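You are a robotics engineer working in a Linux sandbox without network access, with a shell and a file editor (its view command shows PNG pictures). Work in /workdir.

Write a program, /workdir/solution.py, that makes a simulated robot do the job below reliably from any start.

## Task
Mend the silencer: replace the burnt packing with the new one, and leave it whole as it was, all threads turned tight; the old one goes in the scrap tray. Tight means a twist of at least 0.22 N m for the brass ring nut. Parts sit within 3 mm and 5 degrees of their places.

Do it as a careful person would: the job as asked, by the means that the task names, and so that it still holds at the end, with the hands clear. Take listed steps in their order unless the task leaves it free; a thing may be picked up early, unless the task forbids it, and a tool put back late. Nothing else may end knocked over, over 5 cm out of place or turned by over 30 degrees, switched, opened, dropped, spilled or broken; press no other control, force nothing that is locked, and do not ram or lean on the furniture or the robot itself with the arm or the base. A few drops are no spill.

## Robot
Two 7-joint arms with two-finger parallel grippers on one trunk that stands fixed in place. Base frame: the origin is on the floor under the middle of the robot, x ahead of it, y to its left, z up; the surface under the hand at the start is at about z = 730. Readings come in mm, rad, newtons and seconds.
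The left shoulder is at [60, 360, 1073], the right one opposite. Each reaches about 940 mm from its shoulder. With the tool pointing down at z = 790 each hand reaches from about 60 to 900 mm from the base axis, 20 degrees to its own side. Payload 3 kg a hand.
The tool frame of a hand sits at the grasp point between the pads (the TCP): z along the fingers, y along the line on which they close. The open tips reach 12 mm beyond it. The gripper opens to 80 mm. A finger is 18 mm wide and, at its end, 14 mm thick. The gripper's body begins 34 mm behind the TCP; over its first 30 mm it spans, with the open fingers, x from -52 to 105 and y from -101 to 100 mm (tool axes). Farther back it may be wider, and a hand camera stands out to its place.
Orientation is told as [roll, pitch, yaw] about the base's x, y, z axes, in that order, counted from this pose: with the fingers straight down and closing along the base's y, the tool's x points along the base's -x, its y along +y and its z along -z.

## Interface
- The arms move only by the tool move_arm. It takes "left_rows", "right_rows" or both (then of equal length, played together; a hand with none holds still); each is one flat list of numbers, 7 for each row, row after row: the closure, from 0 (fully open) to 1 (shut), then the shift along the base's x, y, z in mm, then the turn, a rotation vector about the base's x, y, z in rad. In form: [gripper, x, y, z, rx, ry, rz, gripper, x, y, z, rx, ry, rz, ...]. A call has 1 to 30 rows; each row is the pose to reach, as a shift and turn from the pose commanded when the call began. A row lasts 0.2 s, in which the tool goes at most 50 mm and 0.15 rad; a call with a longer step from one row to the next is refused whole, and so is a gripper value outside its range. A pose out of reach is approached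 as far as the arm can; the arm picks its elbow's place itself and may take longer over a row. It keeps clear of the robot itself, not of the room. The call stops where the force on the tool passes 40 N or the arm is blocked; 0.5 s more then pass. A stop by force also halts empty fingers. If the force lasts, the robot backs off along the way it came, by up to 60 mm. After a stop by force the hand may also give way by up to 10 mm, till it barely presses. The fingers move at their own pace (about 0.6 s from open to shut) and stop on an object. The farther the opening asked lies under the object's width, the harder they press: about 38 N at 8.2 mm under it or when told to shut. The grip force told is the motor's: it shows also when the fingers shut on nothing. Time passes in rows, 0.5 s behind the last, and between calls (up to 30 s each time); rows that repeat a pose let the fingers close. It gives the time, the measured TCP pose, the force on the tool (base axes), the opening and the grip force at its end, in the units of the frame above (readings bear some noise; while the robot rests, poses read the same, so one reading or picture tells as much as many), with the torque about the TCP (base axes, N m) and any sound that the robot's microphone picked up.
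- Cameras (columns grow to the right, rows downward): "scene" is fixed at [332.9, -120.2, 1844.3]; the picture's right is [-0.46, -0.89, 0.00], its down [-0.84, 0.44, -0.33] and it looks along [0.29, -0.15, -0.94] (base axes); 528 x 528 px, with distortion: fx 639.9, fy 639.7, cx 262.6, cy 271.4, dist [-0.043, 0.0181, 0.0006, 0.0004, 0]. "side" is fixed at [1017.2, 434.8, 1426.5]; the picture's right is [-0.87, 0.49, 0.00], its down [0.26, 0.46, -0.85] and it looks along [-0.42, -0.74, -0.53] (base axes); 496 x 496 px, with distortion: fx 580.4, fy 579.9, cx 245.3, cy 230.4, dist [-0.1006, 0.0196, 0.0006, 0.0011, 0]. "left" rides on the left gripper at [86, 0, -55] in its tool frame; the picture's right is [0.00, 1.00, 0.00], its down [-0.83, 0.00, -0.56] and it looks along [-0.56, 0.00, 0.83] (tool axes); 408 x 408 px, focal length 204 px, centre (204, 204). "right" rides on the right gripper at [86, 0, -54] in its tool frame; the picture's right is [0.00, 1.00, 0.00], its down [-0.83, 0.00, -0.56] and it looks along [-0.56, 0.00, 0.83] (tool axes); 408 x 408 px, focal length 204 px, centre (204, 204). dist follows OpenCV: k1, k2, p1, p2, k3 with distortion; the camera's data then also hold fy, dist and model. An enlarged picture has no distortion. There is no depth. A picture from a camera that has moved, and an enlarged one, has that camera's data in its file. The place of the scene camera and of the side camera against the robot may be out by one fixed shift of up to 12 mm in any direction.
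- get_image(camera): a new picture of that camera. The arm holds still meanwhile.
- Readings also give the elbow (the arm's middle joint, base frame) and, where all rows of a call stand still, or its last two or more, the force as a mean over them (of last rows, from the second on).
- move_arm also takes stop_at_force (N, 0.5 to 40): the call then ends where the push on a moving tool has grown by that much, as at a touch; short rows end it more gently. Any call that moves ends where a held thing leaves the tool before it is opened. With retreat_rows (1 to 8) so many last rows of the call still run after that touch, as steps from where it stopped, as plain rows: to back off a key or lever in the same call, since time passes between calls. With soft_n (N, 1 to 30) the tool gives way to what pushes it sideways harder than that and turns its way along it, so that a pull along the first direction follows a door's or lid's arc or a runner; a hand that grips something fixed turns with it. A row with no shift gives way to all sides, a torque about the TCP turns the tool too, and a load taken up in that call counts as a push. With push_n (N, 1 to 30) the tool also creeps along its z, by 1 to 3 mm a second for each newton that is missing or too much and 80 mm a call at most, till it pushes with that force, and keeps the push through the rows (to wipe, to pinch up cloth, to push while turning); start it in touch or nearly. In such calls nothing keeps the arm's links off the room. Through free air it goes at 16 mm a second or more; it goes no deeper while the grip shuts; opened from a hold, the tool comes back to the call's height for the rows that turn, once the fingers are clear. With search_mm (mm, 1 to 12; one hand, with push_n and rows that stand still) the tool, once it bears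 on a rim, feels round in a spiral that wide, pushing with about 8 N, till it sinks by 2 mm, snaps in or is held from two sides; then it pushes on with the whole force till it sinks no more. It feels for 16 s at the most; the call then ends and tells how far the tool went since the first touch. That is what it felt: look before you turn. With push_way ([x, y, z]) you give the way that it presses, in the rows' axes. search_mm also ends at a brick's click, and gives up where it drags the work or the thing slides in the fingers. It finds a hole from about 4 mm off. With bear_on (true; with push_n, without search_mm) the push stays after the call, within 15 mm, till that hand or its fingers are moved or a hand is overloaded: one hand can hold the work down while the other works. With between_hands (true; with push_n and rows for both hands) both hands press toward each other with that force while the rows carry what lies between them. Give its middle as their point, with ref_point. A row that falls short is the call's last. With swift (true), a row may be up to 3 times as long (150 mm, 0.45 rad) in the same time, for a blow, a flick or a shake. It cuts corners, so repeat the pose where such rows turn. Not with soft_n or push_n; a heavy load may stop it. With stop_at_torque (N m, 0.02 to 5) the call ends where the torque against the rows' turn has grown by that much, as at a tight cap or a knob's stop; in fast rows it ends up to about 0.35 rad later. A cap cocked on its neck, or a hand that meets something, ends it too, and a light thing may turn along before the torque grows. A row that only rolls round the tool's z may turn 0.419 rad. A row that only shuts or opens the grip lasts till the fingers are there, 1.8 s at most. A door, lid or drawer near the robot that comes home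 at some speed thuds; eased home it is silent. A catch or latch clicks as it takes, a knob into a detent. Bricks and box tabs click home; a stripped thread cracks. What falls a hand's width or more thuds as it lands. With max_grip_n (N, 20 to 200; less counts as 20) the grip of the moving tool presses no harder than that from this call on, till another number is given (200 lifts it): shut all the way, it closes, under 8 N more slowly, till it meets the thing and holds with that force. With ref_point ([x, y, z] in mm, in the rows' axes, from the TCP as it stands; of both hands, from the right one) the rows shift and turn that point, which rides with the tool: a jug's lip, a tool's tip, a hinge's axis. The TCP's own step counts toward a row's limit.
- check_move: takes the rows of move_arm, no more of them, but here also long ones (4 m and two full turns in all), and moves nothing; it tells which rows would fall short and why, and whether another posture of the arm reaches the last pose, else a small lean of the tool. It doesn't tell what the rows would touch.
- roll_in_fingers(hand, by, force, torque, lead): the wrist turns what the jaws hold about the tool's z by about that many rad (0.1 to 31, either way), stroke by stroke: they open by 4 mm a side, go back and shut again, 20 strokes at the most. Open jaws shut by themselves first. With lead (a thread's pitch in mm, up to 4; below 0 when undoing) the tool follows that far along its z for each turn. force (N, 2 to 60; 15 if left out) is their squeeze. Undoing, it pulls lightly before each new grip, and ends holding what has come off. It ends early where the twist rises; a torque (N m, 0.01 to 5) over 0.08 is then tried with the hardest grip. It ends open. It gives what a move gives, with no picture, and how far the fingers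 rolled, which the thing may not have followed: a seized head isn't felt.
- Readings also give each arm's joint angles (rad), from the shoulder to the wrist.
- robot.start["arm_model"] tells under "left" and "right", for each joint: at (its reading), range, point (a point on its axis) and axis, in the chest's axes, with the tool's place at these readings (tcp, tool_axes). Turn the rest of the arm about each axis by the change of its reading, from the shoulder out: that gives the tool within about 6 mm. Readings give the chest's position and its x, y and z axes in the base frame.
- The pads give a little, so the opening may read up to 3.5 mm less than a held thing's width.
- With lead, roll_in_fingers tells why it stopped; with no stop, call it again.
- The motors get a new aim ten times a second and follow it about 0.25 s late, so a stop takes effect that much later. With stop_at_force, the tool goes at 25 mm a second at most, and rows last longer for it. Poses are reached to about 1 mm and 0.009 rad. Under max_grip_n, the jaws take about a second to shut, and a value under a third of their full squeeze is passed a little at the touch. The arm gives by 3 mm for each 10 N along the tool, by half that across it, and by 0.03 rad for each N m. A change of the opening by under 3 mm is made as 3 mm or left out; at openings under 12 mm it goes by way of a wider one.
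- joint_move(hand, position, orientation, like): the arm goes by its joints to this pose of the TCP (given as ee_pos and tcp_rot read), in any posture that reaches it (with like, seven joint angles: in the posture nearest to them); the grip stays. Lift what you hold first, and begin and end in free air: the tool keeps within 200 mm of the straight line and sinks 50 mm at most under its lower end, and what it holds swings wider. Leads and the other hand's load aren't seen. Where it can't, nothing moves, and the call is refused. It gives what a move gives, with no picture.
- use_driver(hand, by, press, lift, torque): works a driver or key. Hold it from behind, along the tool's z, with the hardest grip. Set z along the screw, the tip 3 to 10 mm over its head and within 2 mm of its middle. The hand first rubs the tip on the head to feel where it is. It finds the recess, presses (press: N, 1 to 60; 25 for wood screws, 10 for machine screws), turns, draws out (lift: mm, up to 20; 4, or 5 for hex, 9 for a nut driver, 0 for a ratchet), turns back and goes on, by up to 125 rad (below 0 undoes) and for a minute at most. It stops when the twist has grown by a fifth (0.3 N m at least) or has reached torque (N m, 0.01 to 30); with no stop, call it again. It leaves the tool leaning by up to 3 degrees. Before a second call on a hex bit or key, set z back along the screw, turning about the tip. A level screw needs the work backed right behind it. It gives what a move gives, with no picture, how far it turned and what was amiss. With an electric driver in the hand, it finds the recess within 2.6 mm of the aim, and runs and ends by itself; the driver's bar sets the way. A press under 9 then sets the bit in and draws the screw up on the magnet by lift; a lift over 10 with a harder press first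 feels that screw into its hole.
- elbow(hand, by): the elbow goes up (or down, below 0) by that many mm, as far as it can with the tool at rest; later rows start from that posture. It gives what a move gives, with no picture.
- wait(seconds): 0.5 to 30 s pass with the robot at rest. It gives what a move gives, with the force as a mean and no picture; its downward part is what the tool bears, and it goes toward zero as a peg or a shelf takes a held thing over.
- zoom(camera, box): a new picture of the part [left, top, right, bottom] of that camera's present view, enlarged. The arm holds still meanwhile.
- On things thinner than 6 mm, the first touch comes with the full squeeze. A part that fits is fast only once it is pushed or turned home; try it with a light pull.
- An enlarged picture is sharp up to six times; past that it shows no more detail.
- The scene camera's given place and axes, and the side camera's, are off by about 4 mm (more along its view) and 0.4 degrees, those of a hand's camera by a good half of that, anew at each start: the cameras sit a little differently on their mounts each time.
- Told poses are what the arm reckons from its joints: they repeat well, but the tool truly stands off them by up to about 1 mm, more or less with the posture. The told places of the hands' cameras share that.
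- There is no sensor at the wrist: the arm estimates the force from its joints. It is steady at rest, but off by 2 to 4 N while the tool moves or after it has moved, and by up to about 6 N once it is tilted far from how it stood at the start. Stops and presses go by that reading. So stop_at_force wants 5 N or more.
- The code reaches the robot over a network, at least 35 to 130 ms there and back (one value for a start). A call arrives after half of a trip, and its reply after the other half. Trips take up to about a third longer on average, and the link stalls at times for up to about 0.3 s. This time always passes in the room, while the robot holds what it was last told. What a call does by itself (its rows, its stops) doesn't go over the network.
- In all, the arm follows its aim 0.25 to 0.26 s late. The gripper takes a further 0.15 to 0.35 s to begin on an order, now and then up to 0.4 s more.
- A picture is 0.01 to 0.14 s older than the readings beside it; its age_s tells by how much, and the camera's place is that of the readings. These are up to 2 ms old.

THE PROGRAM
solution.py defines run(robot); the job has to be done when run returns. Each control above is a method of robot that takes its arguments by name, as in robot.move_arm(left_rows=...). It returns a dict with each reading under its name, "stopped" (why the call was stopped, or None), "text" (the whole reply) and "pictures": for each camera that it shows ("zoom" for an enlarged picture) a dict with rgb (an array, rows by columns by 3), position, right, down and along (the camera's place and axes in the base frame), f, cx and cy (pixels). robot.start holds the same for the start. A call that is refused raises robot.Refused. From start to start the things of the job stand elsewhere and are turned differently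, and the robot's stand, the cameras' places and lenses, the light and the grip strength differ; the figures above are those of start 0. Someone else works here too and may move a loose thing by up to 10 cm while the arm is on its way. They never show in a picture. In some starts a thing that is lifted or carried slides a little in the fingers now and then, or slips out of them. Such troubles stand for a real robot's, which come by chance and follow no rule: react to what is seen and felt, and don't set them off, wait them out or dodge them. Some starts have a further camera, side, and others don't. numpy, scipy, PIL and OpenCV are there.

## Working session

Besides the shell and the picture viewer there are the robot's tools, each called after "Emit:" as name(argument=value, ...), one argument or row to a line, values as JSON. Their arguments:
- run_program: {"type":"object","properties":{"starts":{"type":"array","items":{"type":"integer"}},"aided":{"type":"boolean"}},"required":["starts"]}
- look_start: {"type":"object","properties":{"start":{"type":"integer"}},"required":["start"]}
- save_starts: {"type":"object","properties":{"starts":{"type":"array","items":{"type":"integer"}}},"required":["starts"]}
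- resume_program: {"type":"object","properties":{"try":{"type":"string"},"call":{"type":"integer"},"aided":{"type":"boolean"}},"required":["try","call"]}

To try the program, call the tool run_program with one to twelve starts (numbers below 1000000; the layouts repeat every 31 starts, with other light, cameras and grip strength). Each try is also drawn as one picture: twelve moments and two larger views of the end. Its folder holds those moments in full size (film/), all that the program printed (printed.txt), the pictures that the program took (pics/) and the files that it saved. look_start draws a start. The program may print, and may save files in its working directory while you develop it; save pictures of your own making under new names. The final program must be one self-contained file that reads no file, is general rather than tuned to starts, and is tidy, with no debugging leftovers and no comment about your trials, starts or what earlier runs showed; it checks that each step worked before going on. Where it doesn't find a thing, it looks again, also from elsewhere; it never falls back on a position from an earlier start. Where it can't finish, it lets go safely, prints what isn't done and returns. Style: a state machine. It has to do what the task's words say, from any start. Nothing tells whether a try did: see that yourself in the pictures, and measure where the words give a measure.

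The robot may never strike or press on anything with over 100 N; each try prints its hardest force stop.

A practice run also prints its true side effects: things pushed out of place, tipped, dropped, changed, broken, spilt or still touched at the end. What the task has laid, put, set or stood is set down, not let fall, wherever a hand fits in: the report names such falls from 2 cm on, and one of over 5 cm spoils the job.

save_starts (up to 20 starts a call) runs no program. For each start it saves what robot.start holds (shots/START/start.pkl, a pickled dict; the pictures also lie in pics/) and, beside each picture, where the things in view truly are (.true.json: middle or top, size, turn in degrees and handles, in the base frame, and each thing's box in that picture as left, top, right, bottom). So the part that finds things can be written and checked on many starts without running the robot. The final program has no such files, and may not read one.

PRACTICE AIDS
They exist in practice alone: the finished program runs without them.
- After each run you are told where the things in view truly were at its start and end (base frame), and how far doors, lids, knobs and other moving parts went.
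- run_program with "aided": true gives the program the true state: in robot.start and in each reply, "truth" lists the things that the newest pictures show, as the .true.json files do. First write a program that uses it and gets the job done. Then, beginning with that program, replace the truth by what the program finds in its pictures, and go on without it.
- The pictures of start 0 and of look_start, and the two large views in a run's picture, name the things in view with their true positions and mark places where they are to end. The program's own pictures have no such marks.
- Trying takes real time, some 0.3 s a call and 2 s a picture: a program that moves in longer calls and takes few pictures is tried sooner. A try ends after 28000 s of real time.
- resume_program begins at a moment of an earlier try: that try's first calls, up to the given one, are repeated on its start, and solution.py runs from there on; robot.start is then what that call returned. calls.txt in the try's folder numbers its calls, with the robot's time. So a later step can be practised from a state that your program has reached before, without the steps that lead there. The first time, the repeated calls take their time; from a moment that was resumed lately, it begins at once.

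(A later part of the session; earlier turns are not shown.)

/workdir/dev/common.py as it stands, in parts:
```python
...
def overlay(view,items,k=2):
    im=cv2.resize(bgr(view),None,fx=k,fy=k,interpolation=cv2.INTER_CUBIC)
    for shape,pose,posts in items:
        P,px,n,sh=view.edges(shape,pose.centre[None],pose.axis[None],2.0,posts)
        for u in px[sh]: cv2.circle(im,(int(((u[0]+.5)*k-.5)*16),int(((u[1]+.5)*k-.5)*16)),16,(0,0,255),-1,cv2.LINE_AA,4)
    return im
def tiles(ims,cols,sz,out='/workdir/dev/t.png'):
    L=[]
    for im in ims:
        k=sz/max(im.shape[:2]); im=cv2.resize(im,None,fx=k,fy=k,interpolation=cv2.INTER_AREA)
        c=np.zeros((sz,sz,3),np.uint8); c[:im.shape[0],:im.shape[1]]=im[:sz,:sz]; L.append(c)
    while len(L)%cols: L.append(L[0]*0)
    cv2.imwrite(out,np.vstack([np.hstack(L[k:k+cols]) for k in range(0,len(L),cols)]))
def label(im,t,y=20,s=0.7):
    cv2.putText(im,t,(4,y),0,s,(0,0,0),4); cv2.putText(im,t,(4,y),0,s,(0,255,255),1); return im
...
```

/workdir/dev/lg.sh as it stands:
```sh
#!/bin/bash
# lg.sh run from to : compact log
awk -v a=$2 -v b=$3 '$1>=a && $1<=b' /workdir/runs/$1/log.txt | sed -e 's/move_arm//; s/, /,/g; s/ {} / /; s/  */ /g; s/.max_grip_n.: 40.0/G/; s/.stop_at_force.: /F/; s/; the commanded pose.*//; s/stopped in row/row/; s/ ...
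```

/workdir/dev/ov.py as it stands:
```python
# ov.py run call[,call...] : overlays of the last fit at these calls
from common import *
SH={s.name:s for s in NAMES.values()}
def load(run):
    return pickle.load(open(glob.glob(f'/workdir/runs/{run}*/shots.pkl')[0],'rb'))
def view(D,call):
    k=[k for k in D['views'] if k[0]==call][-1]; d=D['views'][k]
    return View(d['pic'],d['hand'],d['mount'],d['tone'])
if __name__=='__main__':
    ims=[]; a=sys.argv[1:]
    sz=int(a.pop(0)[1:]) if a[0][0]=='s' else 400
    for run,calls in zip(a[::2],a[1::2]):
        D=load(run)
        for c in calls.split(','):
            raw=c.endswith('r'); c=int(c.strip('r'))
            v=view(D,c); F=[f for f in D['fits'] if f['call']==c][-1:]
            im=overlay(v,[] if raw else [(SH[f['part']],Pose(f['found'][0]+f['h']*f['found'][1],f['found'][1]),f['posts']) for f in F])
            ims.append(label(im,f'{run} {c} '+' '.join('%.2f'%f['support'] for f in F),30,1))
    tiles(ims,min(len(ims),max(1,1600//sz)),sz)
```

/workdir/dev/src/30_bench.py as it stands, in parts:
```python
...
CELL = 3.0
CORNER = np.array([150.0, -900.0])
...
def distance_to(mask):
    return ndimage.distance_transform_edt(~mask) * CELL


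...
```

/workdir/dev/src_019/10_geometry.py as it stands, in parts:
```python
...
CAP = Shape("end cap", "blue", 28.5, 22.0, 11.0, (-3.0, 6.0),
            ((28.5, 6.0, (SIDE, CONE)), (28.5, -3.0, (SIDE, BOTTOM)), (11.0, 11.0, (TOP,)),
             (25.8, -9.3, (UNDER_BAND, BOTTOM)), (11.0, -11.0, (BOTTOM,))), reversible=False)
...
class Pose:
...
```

```bash
cd /workdir/dev; cat > t12.py <<'E'
from ov import *
D=load('020_start18'); ims=[]
for c in (279,284):
    v=view(D,c)
    for f in [f for f in D['fits'] if f['call']==c][:2]:
        ims.append(label(overlay(v,[(CAP,Pose(*f['found']),f['posts'])]),'%d %.2f'%(c,f['support']),30,1))
D=load('020_start13'); v=view(D,262)
for f in [f for f in D['fits'] if f['call']==262][:2]:
    ims.append(label(overlay(v,[(CAP,Pose(*f['found']),f['posts'])]),'%d %.2f'%(262,f['support']),30,1))
tiles(ims[2:],2,700)
E
python3 t12.py
```

```text
(no output)
```

View /workdir/dev/t.png

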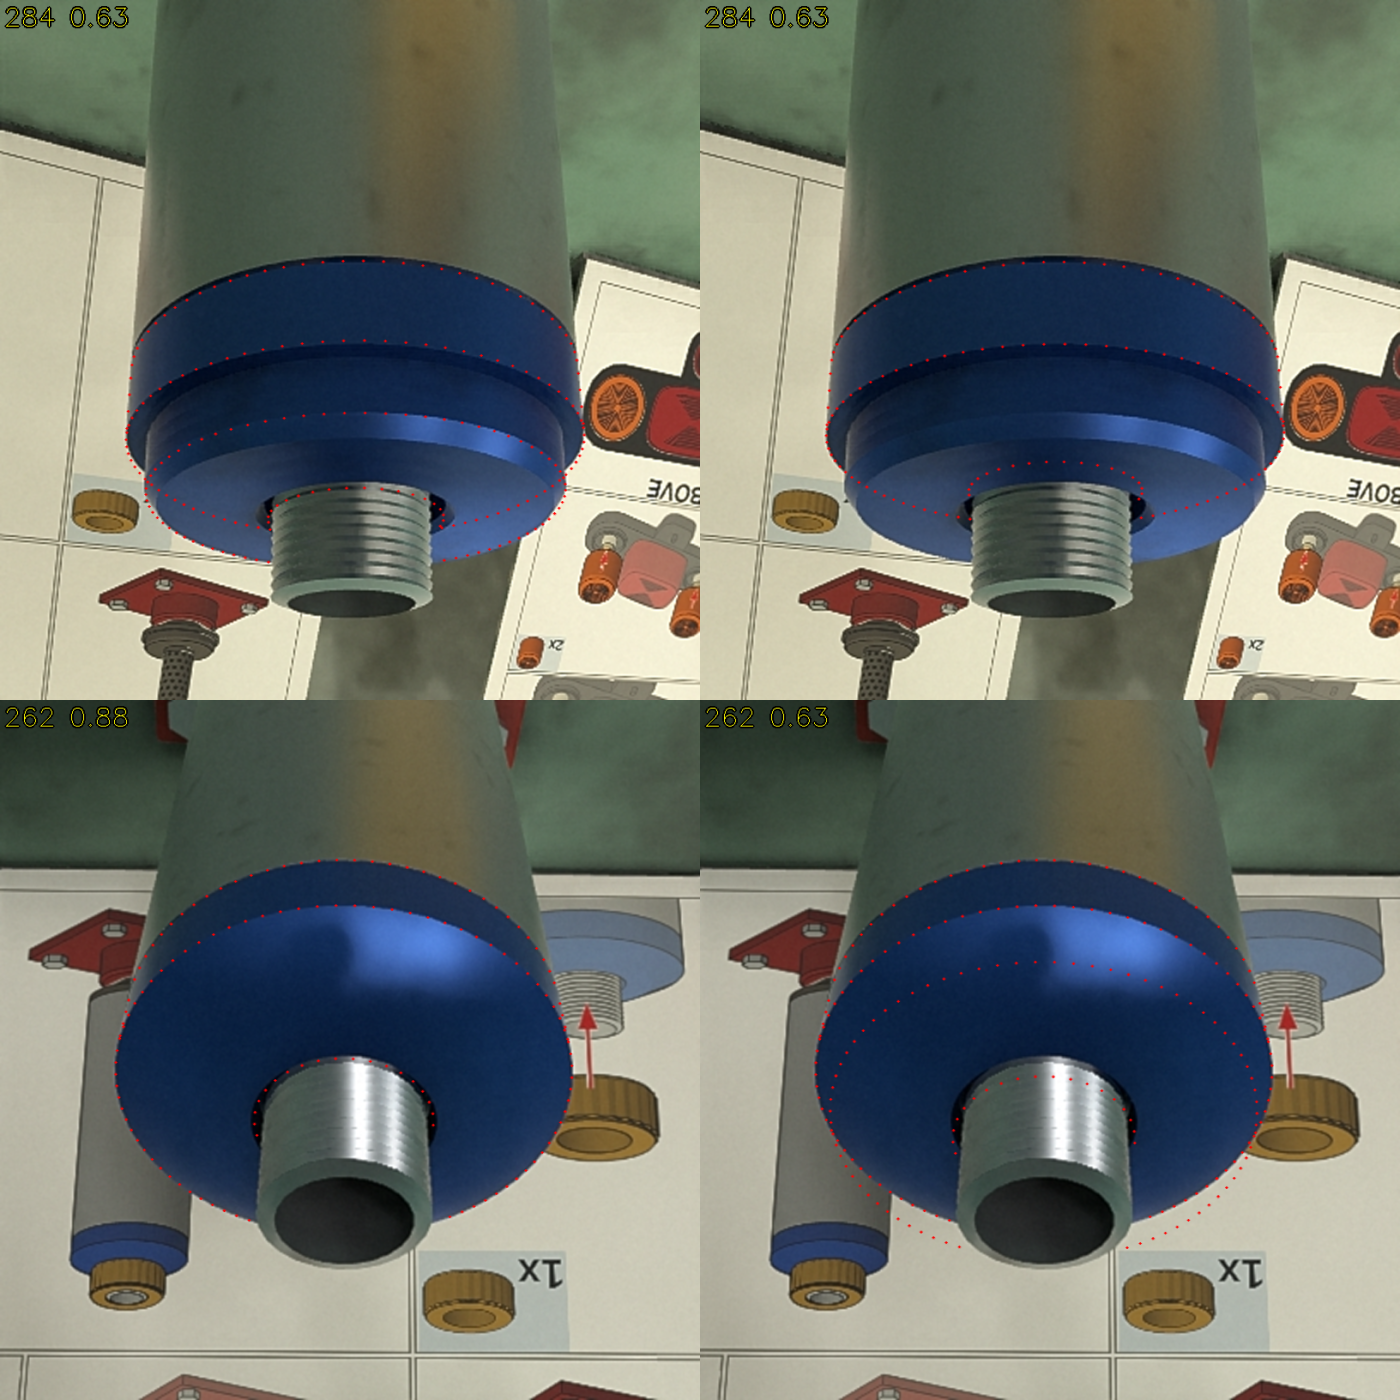

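```bash
cd /workdir/dev; ./lg.sh 020_start19 190 215 200 | cut -c1-170 | head -50; ./lg.sh 020_start19 330 345 200 | cut -c1-170 | tail -22; cat t7.py | head -40
```

```text
190 474s 3 [753.6,322.7,1051.1] [0.002,0.0,-0.052] F [-1.1,-0.4,-0.2] w 49.6 q7 -0.054 el [277.0,330.0,1315.0] 
190 474s == set_down new packing tube
191 480s 30 {F7.0} [753.9,322.5,977.8] [0.002,0.0,-0.052] F [-0.7,1.0,0.3] w 49.6 q7 -0.061 el [291.0,327.0,1302.0] 
192 487s 30 {F7.0} [753.8,322.5,903.7] [0.002,0.0,-0.052] F [-0.1,0.5,-0.6] w 49.6 q7 -0.072 el [311.0,324.0,1279.0] 
193 488s 6 {F7.0} [753.8,322.6,893.7] [0.002,0.0,-0.052] F [0.1,0.7,-0.3] w 49.6 q7 -0.073 el [314.0,324.0,1275.0] 
193 488s == release new packing tube
194 490s 1 {G} [753.8,322.6,893.6] [0.003,0.005,-0.052] F [-1.0,0.7,0.0] w 71.7 q7 -0.072 el [314.0,323.0,1275.0] 
194 490s SLID new packing [-0.0,-1.0,49.0] [0.0,-1.0,63.0] at [753. 322. 831.] tilt 180 release
195 492s 8 [753.9,322.2,943.8] [0.003,0.005,-0.052] F [-0.1,-0.1,-0.5] w 71.7 q7 -0.061 el [300.0,326.0,1292.0] 
196 492s fit new packing sup 0.94 n 309 [752.9,323.1,832.2] lean 0.0 ERR [-0.1,1.1,1.2] 180 tint 0.95
196 492s fit new packing sup 0.94 n 309 [752.9,323.1,832.2] lean 0.0 ERR [-0.1,1.1,1.2] 180 tint 1.00
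196 492s == decide new packing tube
196 492s == reach sleeve tube
196 492s !! make_room sleeve
196 492s == make_room sleeve tube
196 492s == decide sleeve tube
196 492s == reach sleeve tube
196 492s !! make_room sleeve
196 492s == make_room sleeve tube
198 523s 1 {G} [753.9,322.2,943.8] [0.003,0.005,-0.052] F [0.1,-0.2,-0.7] w 0.0 q7 -0.061 el [300.0,326.0,1292.0] 
199 525s 6 [808.1,408.9,913.4] [0.0,0.005,0.258] F [0.3,0.6,-0.4] w 0.0 q7 0.094 el [347.0,350.0,1228.0] 
200 528s 10 {F7.0} [808.4,408.9,876.2] [0.0,0.004,0.256] F [-1.0,0.2,-0.7] w 0.0 q7 0.089 el [355.0,350.0,1214.0] 
201 533s 25 {F6.0} [807.9,409.1,848.1] [0.002,0.004,0.256] F [0.1,-0.2,1.8] w 0.0 q7 0.086 el [360.0,350.0,1201.0] 
202 535s 8 [807.8,409.0,897.7] [0.0,0.004,0.256] F [-0.7,-0.8,-0.5] w 0.0 q7 0.094 el [350.0,350.0,1223.0] 
203 537s 1 {G} [807.8,408.9,897.6] [0.0,0.004,0.256] F [-0.7,-0.8,-0.4] w 79.6 q7 0.094 el [350.0,350.0,1223.0] 
203 537s == decide sleeve tube
203 537s == search sleeve tube
204 540s 10 [645.5,456.5,1080.2] [0.002,0.007,0.164] F [0.5,0.4,0.0] w 79.6 q7 -0.031 el [184.0,369.0,1375.0] 
205 540s fit sleeve sup 0.65 n 422 [818.9,442.2,760.2] lean 80.7 ERR [66.9,211.2,-34.8] 0 tint 0.80
206 547s 10 [810.8,443.7,892.1] [0.0,0.003,0.107] F [-0.9,0.5,-0.2] w 79.6 q7 -0.099 el [354.0,365.0,1214.0] 
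207 548s 3 {F7.0} [810.7,444.2,888.4] [0.0,0.001,0.108] F [0.7,0.1,-0.6] w 79.6 q7 -0.099 el [355.0,365.0,1213.0] 
209 548s fit sleeve sup 0.59 n 308 [822.8,441.2,763.5] lean 88.4 ERR [70.8,210.2,-31.5] 0 tint 0.86
210 548s fit sleeve sup 0.48 n 310 [836.6,426.7,760.9] lean 88.3 ERR [84.6,195.7,-34.1] 0 tint 0.90
211 548s fit sleeve sup 0.38 n 314 [805.5,422.3,753.6] lean 96.9 ERR [53.5,191.3,-41.4] 0 tint 0.87
212 548s fit sleeve sup 0.61 n 306 [820.8,442.4,776.0] lean 88.3 ERR [68.8,211.4,-19.0] 0 tint 0.96
213 548s fit sleeve sup 0.37 n 401 [837.9,463.9,797.7] lean 45.1 ERR [85.9,232.9,2.7] 0 tint 1.00
214 548s fit sleeve sup 0.39 n 280 [837.2,458.3,777.7] lean 71.9 ERR [85.2,227.3,-17.3] 0 tint 0.76
214 548s fit sleeve sup 0.60 n 243 [459.6,613.3,760.7] lean 95.1 ERR [-292.4,382.3,-34.3] 0 tint 0.80
215 557s 12 [465.3,609.8,892.7] [0.002,-0.002,0.552] F [-1.0,-0.4,-0.1] w 79.6 q7 -0.07 el [165.0,404.0,1379.0] 
330 700s fit sleeve sup 0.41 n 189 [858.9,319.8,760.0] lean 84.5 ERR [106.9,88.8,-35.0] 0 tint 0.68
331 700s fit sleeve sup 0.34 n 187 [822.7,300.1,775.1] lean 72.0 ERR [70.7,69.1,-19.9] 0 tint 0.53
332 700s fit sleeve sup 0.52 n 202 [845.0,319.6,784.1] lean 66.9 ERR [93.0,88.6,-10.9] 0 tint 0.79
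333 700s fit sleeve sup 0.46 n 219 [804.5,308.2,807.3] lean 27.6 ERR [52.5,77.2,12.3] 0 tint 0.52
333 700s fit sleeve sup 0.52 n 327 [987.2,255.5,763.3] lean 89.1 ERR [235.2,24.5,-31.7] 0 tint 0.69
334 706s 4 [806.8,275.3,899.2] [0.0,0.005,-0.111] F [-0.2,1.4,0.8] w 79.6 q7 -0.08 el [345.0,304.0,1222.0] 
336 706s fit sleeve sup 0.54 n 334 [1029.7,285.7,765.6] lean 101.8 ERR [277.7,54.7,-29.4] 0 tint 0.85
337 706s fit sleeve sup 0.32 n 423 [991.2,258.6,763.5] lean 95.4 ERR [239.2,27.6,-31.5] 0 tint 0.99
338 706s fit sleeve sup 0.26 n 425 [1003.0,273.3,763.6] lean 88.7 ERR [251.0,42.3,-31.4] 0 tint 0.97
339 706s fit sleeve sup 0.71 n 286 [950.1,269.8,799.1] lean 28.8 ERR [198.1,38.8,4.1] 0 tint 0.97
340 706s fit sleeve sup 0.26 n 413 [991.1,250.3,794.1] lean 59.7 ERR [239.1,19.3,-0.9] 0 tint 0.83
341 706s fit sleeve sup 0.49 n 318 [959.4,275.7,781.8] lean 62.4 ERR [207.4,44.7,-13.2] 0 tint 0.98
342 706s == decide sleeve tube
342 706s == reach sleeve tube
342 706s !! make_room sleeve
342 706s == make_room sleeve tube
342 706s == give_up sleeve tube
343 733s 1 {G} [806.8,275.4,899.0] [0.0,0.005,-0.111] F [0.0,1.4,0.7] w 79.6 q7 -0.08 el [345.0,304.0,1222.0] 
344 735s 8 [806.3,275.4,948.4] [0.0,0.005,-0.111] F [-0.5,0.4,-0.1] w 79.6 q7 -0.073 el [337.0,307.0,1238.0] 
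345 740s 19 [330.5,200.7,1179.7] [0.005,0.0,0.0] F [-0.1,1.2,0.4] w 79.6 q7 0.555 el [-78.0,451.0,1355.0] 
from common import *
class Fake:
    class Refused(Exception): pass
    def __init__(s,d): s.start=d
    def check_move(s,**k): return {'text':''}
def desc(arm,tcp,tool,pose,floor):
    z=tool[:,2]; sp=arm.posture(tcp,tool)
    tilt=math.acos(np.clip(-z[2],-1,1))*(1 if tool[2,0]<=0 else -1)
    return 'z%.0f t%.2f sp%.0f b%.1f a%.1f r%.1f'%(tcp[2],tilt,*sp)
if __name__=='__main__':
  for s in (map(int,sys.argv[1:]) if sys.argv[1:] else range(31)):
    d=start(s); T=truths(s); v=View(d['pictures']['scene']); v.bench_tone=v.find_bench_tone()
    b=Bench(); c=at_height(T['brass ring nut']['centre'],730); v.set_mount(np.append(c-b.likely_feet(v)[0],[0,0,0])); b.set_foot(c)
    b.find_tray(v); b.note(NEW,Pose(np.array(T['new packing']['centre'])))
    vs=[v]
    for k in('side','left','right'):
        w=View(d['pictures'][k]); t=w.find_bench_tone()
        if t is not None: w.bench_tone=t; vs.append(w)
    b.chart(vs)
    arm=Arm(Fake(d),'left' if c[1]>0 else 'right'); t0=time.time()
    out=[]
    for part,goal in((NUT,'b'),(CAP,'b'),(SLEEVE,'b'),(OLD,'y'),(NEW,'t'),(SLEEVE,'t'),(CAP,'t'),(NUT,'t')):
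        G=grips_on(part)
        if goal=='t': goals=[(Pose(b.seat(part).centre+6*(part is NUT)*UP),0)]
        else: goals=[(Pose(p+part.length/2*UP),k) for p,k in (b.parking_places(part,arm.shoulder) if goal=='b' else b.tray_places(part))]
        r=choose(G,Postures(arm,b,part,G,[(b.poses[part],0)]),Postures(arm,b,part,G,goals,MOST_DROP)) if goals else None
        if r is None: out.append(part.name+' NONE'); b.note(part,goals[0][0] if goals else None); continue
        b.note(part,r[1][2]); out.append(part.name[:8].ljust(9)+desc(arm,*r[0])+' -> '+desc(arm,*r[1])+' '+str((r[1][2].centre-c)[:2].round()))
    print(s,round(time.time()-t0,1),*(out if sys.argv[1:] else [o for o in out if 'NONE' in o or o.startswith('new')]),sep='\n   ' if sys.argv[1:] else ' ')
```

```bash
cd /workdir/dev; ./lg.sh 020_start19 86 135 200 | cut -c1-140 | head -70; grep "fit sleeve" ../runs/020_start19/log.txt | awk '$1>204 && $6>0.62' | cut -c1-140
```

```text
86 293s !! INJECT sleeve carry from [754.0,202.0,913.0]
86 298s 18 [753.5,201.6,912.6] [0.0,0.005,-0.218] F [0.0,-0.5,-0.9] w 0.0 q7 0.035 el [317.0,310.0,1269.0] INJECTED DROP 
86 298s !! SLID silencer sleeve [-1.0,-1.0,61.0] [7.0,28.0,118.0] at [752. 231. 795.] tilt 0 carry
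86 298s !! setback the arm was stopped: INJECTED DROP
86 298s == recover sleeve bench
87 301s wait 0 {'seconds': 1.5} [753.5,201.6,912.6] [0.0,0.005,-0.218] F [0.2,-0.4,-1.0] w 0.0 q7 0.035 el [317.0,310.0,1269.0] 
88 303s 8 [753.3,201.7,962.5] [0.0,0.005,-0.218] F [0.0,0.3,-0.3] w 0.0 q7 0.031 el [304.0,312.0,1284.0] 
89 304s 1 {G} [753.3,201.7,962.5] [0.0,0.005,-0.218] F [0.0,0.4,-0.4] w 79.6 q7 0.031 el [304.0,312.0,1284.0] 
89 304s == decide sleeve bench
89 304s == search sleeve bench
90 306s 7 [656.0,224.2,1080.3] [-0.002,0.0,-0.218] F [-0.5,0.5,-0.2] w 79.6 q7 0.017 el [197.0,333.0,1368.0] 
91 306s fit sleeve sup 0.55 n 326 [737.9,-115.0,757.4] lean 90.9 ERR [-14.1,-346.0,-37.6] 0 tint 0.98
92 313s 13 [625.6,-34.9,892.5] [0.002,0.0,-0.604] F [-0.5,0.1,0.4] w 79.6 q7 0.099 el [283.0,238.0,1278.0] 
93 315s 9 {F7.0} [625.7,-34.8,861.2] [0.002,0.0,-0.604] F [0.6,0.4,0.6] w 79.6 q7 0.106 el [292.0,233.0,1265.0] 
95 315s fit sleeve sup 0.65 n 177 [720.9,-113.5,800.4] lean 1.7 ERR [-31.1,-344.5,5.4] 0 tint 0.84
95 315s fit sleeve sup 0.65 n 176 [720.2,-112.8,800.5] lean 0.0 ERR [-31.8,-343.8,5.5] 0 tint 0.89
96 315s fit sleeve sup 0.32 n 417 [731.4,-90.2,764.3] lean 89.8 ERR [-20.6,-321.2,-30.7] 0 tint 0.73
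97 315s fit sleeve sup 0.23 n 423 [742.9,-115.2,757.2] lean 85.6 ERR [-9.1,-346.2,-37.8] 0 tint 0.95
98 315s fit sleeve sup 0.60 n 205 [717.2,-109.7,800.5] lean 6.4 ERR [-34.8,-340.7,5.5] 0 tint 0.90
99 315s fit sleeve sup 0.60 n 187 [725.3,-118.0,800.0] lean 18.8 ERR [-26.7,-349.0,5.0] 0 tint 0.89
100 315s fit sleeve sup 0.32 n 391 [724.1,-116.7,780.8] lean 64.1 ERR [-27.9,-347.7,-14.2] 0 tint 0.83
100 315s fit sleeve sup 0.51 n 326 [728.5,-80.2,759.6] lean 90.7 ERR [-23.5,-311.2,-35.4] 0 tint 0.96
101 320s 4 [671.9,-41.5,892.5] [0.0,0.002,-0.581] F [-0.2,0.1,0.4] w 79.6 q7 0.08 el [306.0,227.0,1242.0] 
102 323s 10 {F7.0} [671.9,-41.6,858.0] [0.0,0.002,-0.581] F [-0.2,-0.3,0.5] w 79.6 q7 0.086 el [313.0,223.0,1227.0] 
104 323s fit sleeve sup 0.40 n 415 [746.3,-94.6,762.3] lean 86.7 ERR [-5.7,-325.6,-32.7] 0 tint 1.00
105 323s fit sleeve sup 0.45 n 241 [730.4,-114.9,798.3] lean 0.2 ERR [-21.6,-345.9,3.3] 0 tint 0.89
105 323s fit sleeve sup 0.45 n 240 [730.5,-114.9,798.4] lean 0.0 ERR [-21.5,-345.9,3.4] 0 tint 0.88
106 323s fit sleeve sup 0.50 n 307 [726.7,-116.7,754.8] lean 90.7 ERR [-25.3,-347.7,-40.2] 0 tint 0.98
107 323s fit sleeve sup 0.49 n 227 [726.8,-110.1,798.4] lean 7.3 ERR [-25.2,-341.1,3.4] 0 tint 0.88
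108 323s fit sleeve sup 0.47 n 256 [722.8,-104.9,799.6] lean 1.5 ERR [-29.2,-335.9,4.6] 0 tint 0.91
108 323s fit sleeve sup 0.46 n 256 [722.3,-104.3,799.1] lean 0.0 ERR [-29.7,-335.3,4.1] 0 tint 0.92
109 323s fit sleeve sup 0.42 n 387 [732.8,-93.3,782.4] lean 58.4 ERR [-19.2,-324.3,-12.6] 0 tint 0.83
109 323s fit sleeve sup 0.60 n 422 [812.2,243.2,760.2] lean 89.6 ERR [60.2,12.2,-34.8] 0 tint 0.82
110 330s 11 [810.7,240.7,892.3] [0.002,0.002,-0.161] F [0.1,-0.8,0.7] w 79.6 q7 0.021 el [353.0,320.0,1211.0] 
111 333s 8 {F7.0} [810.9,240.3,863.2] [0.002,0.0,-0.161] F [-0.7,0.5,0.1] w 79.6 q7 0.023 el [359.0,319.0,1199.0] 
113 333s fit sleeve sup 0.42 n 306 [815.3,229.3,762.8] lean 94.1 ERR [63.3,-1.7,-32.2] 0 tint 0.82
114 333s fit sleeve sup 0.44 n 308 [829.3,242.2,756.9] lean 94.4 ERR [77.3,11.2,-38.1] 0 tint 0.75
115 333s fit sleeve sup 0.29 n 394 [836.3,207.2,756.8] lean 81.8 ERR [84.3,-23.8,-38.2] 0 tint 1.00
116 333s fit sleeve sup 0.44 n 257 [775.4,214.3,801.8] lean 33.6 ERR [23.4,-16.7,6.8] 0 tint 0.89
117 333s fit sleeve sup 0.44 n 257 [777.8,237.1,795.7] lean 25.6 ERR [25.8,6.1,0.7] 0 tint 0.68
118 333s fit sleeve sup 0.54 n 387 [798.1,221.5,796.2] lean 43.2 ERR [46.1,-9.5,1.2] 0 tint 1.00
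118 333s fit sleeve sup 0.66 n 287 [819.6,381.2,758.4] lean 89.9 ERR [67.6,150.2,-36.6] 0 tint 0.65
119 339s 8 [774.9,383.2,958.0] [-0.004,-0.002,0.035] F [-0.9,-0.4,-0.1] w 79.6 q7 -0.002 el [312.0,368.0,1281.0] 
121 339s fit sleeve sup 0.54 n 310 [819.3,384.7,763.3] lean 93.5 ERR [67.3,153.7,-31.7] 0 tint 0.80
122 339s fit sleeve sup 0.52 n 324 [831.3,395.4,760.9] lean 93.8 ERR [79.3,164.4,-34.1] 0 tint 0.69
123 339s fit sleeve sup 0.44 n 326 [847.1,410.2,758.1] lean 93.8 ERR [95.1,179.2,-36.9] 0 tint 0.67
124 339s fit sleeve sup 0.47 n 387 [786.1,406.7,796.8] lean 15.7 ERR [34.1,175.7,1.8] 0 tint 0.87
125 339s fit sleeve sup 0.46 n 322 [846.7,404.9,776.8] lean 75.9 ERR [94.7,173.9,-18.2] 0 tint 0.52
126 339s fit sleeve sup 0.67 n 364 [807.3,408.7,803.0] lean 44.6 ERR [55.3,177.7,8.0] 0 tint 0.74
127 339s == decide sleeve bench
127 339s == reach burnt packing tray
130 353s 1 {G} [775.1,383.0,958.2] [-0.004,-0.002,0.033] F [-0.9,-0.5,0.0] w 72.8 q7 -0.002 el [312.0,368.0,1281.0] 
131 358s 25 [753.1,322.8,932.3] [0.01,0.951,-2.66] F [1.0,0.4,1.6] w 72.8 q7 -0.901 el [274.0,316.0,1316.0] 
131 358s == grasp burnt packing tray
132 360s 3 [753.1,322.8,932.3] [0.01,0.951,-2.658] F [1.0,0.4,1.5] w 72.8 q7 -0.901 el [274.0,316.0,1316.0] 
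133 365s 24 {F7.0} [753.6,322.3,877.9] [0.01,0.951,-2.66] F [1.1,-1.1,2.9] w 72.8 q7 -0.735 el [299.0,308.0,1290.0] 
134 367s 1 {G} [753.6,322.7,877.9] [0.005,0.946,-2.668] F [0.2,-1.2,1.4] w 49.6 q7 -0.744 el [299.0,309.0,1290.0] 
134 367s == lift burnt packing tray
135 373s 30 {F25.0} [752.9,322.6,1024.0] [0.005,0.946,-2.668] F [1.6,-1.1,0.5] w 49.6 q7 -1.244 el [232.0,331.0,1349.0] 
205 540s      fit sleeve sup 0.65 n 422 [818.9, 442.2, 760.2] lean 80.7 ERR [66.9, 211.2, -34.8] 0 tint 0.80
239 582s      fit sleeve sup 0.68 n 342 [1122.1, 239.6, 759.3] lean 95.7 ERR [370.1, 8.6, -35.7] 0 tint 0.93
248 592s      fit sleeve sup 0.72 n 422 [550.8, 581.6, 758.9] lean 97.0 ERR [-201.2, 350.6, -36.1] 0 tint 0.71
256 603s      fit sleeve sup 0.68 n 324 [1138.8, 252.0, 761.9] lean 95.0 ERR [386.8, 21.0, -33.1] 0 tint 0.98
274 619s      fit sleeve sup 0.64 n 429 [925.8, -100.4, 759.2] lean 86.5 ERR [173.8, -331.4, -35.8] 0 tint 1.00
286 641s      fit sleeve sup 0.66 n 429 [916.3, -97.8, 761.3] lean 85.6 ERR [164.3, -328.8, -33.7] 0 tint 1.00
292 649s      fit sleeve sup 0.69 n 426 [968.9, 48.8, 759.7] lean 90.5 ERR [216.9, -182.2, -35.3] 0 tint 1.00
297 664s      fit sleeve sup 0.68 n 293 [557.0, 587.0, 760.0] lean 88.9 ERR [-195.0, 356.0, -35.0] 0 tint 0.84
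316 686s      fit sleeve sup 0.69 n 315 [819.3, 385.0, 755.8] lean 96.6 ERR [67.3, 154.0, -39.2] 0 tint 0.67
320 693s      fit sleeve sup 0.65 n 310 [821.8, 383.7, 764.7] lean 88.8 ERR [69.8, 152.7, -30.3] 0 tint 0.78
339 706s      fit sleeve sup 0.71 n 286 [950.1, 269.8, 799.1] lean 28.8 ERR [198.1, 38.8, 4.1] 0 tint 0.97
```

```bash
cd /workdir/dev; python3 ov.py s520 020_start19 91r,112r,126,204r,339,214r 2>&1 | tail -1; python3 - <<'E'
from ov import *
D=load('020_start19'); print(sorted(k for k in D['views'] if 85<k[0]<130 or 200<k[0]<225))
E
```

```text
IndexError: list index out of range
[(91, 'left'), (94, 'left'), (95, 'left'), (96, 'left'), (97, 'left'), (98, 'left'), (99, 'left'), (100, 'left'), (103, 'left'), (104, 'left'), (105, 'left'), (106, 'left'), (107, 'left'), (108, 'left'), (109, 'left'), (112, 'left'), (113, 'left'), (114, 'left'), (115, 'left'), (116, 'left'), (117, 'left'), (118, 'left'), (120, 'left'), (121, 'left'), (122, 'left'), (123, 'left'), (124, 'left'), (125, 'left'), (126, 'left'), (127, 'left'), (205, 'left'), (208, 'left'), (209, 'left'), (210, 'left'), (211, 'left'), (212, 'left'), (213, 'left'), (214, 'left'), (217, 'left'), (218, 'left'), (219, 'left'), (220, 'left'), (221, 'left'), (223, 'left'), (224, 'left')]
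```

```bash
cd /workdir/dev; python3 ov.py s520 020_start19 91r,112r,126,205r,339,95
```

```text
(no output)
```

View /workdir/dev/t.png

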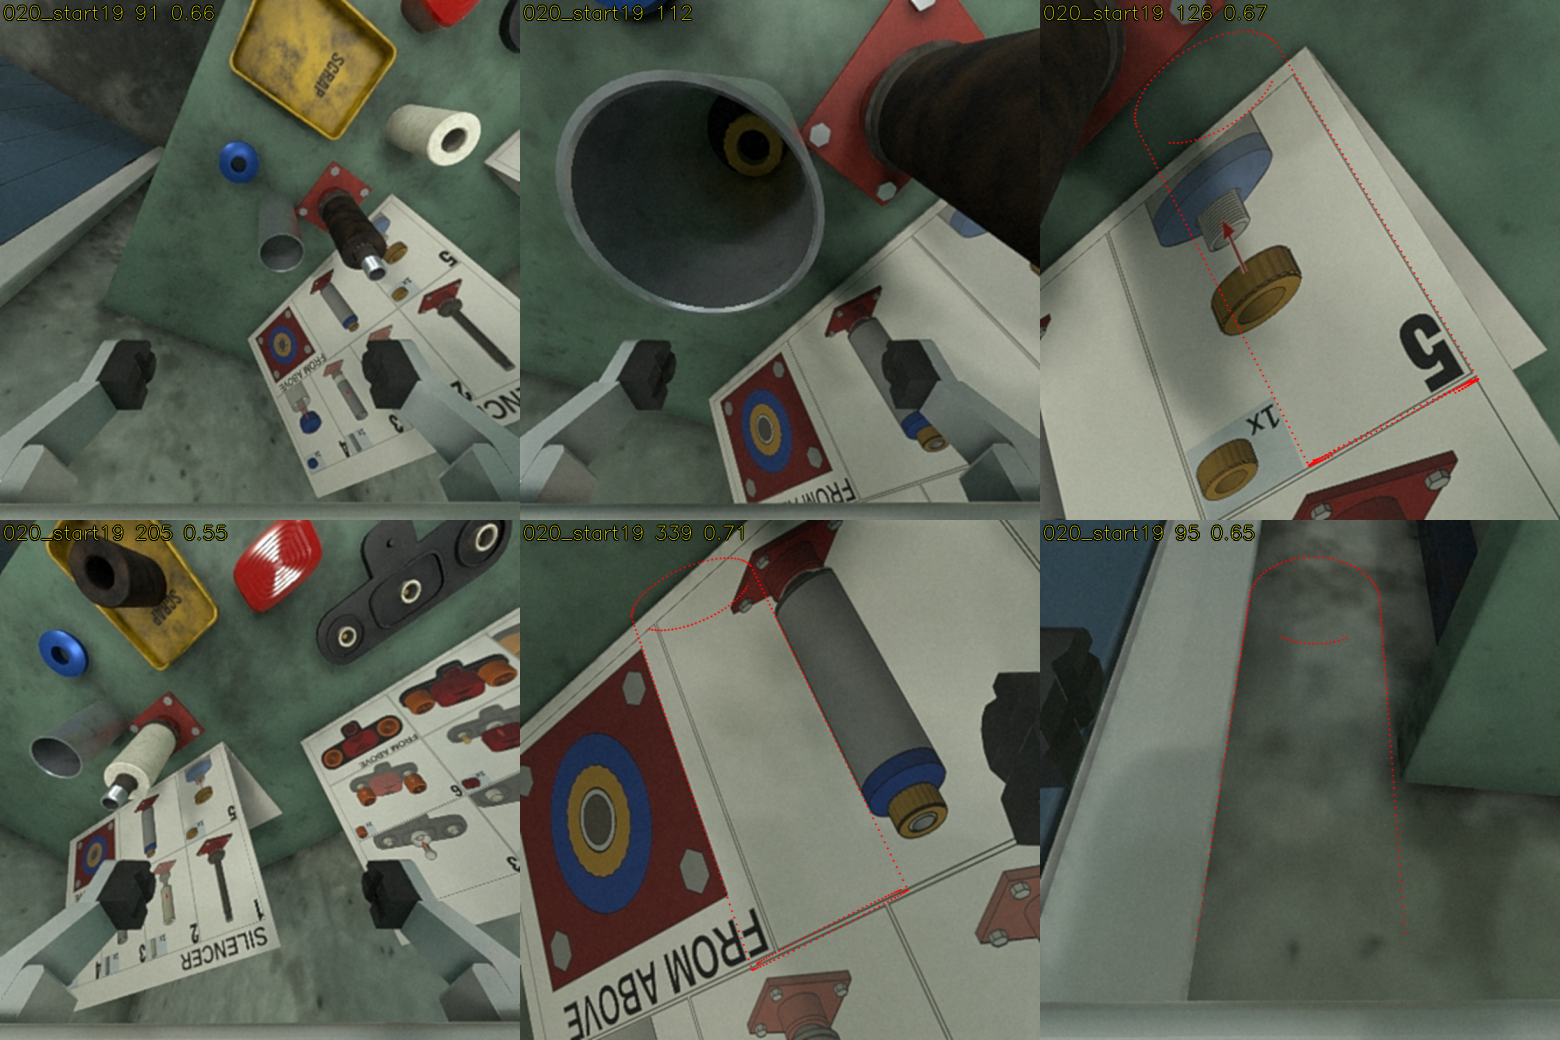

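```bash
cd /workdir/dev; cat > t13.py <<'E'
from ov import *
ims=[]
for r in sys.argv[1:]:
    D=load(r); B=D['bench']; k=B['known']; g=B['green']
    inl=ndimage.binary_fill_holes(distance_to(distance_to(k)>45)>45)
    im=np.zeros(k.shape+(3,),np.uint8); im[inl]=(90,60,60); im[g]=(0,90,0); im[k]=(160,160,160); im[k&g]=(60,190,60)
    f=((B['foot'][:2]-CORNER)/CELL).astype(int); cv2.circle(im,(int(f[1]),int(f[0])),4,(0,0,255),-1)
    ims.append(label(cv2.resize(im[::-1,::-1],None,fx=1.3,fy=1.3),r))
cv2.imwrite('t.png',np.vstack([np.hstack(ims[i:i+2]) for i in range(0,len(ims),2)]))
E
python3 t13.py 020_start19 020_start11 020_start15 019_start2
```

```text
(no output)
```

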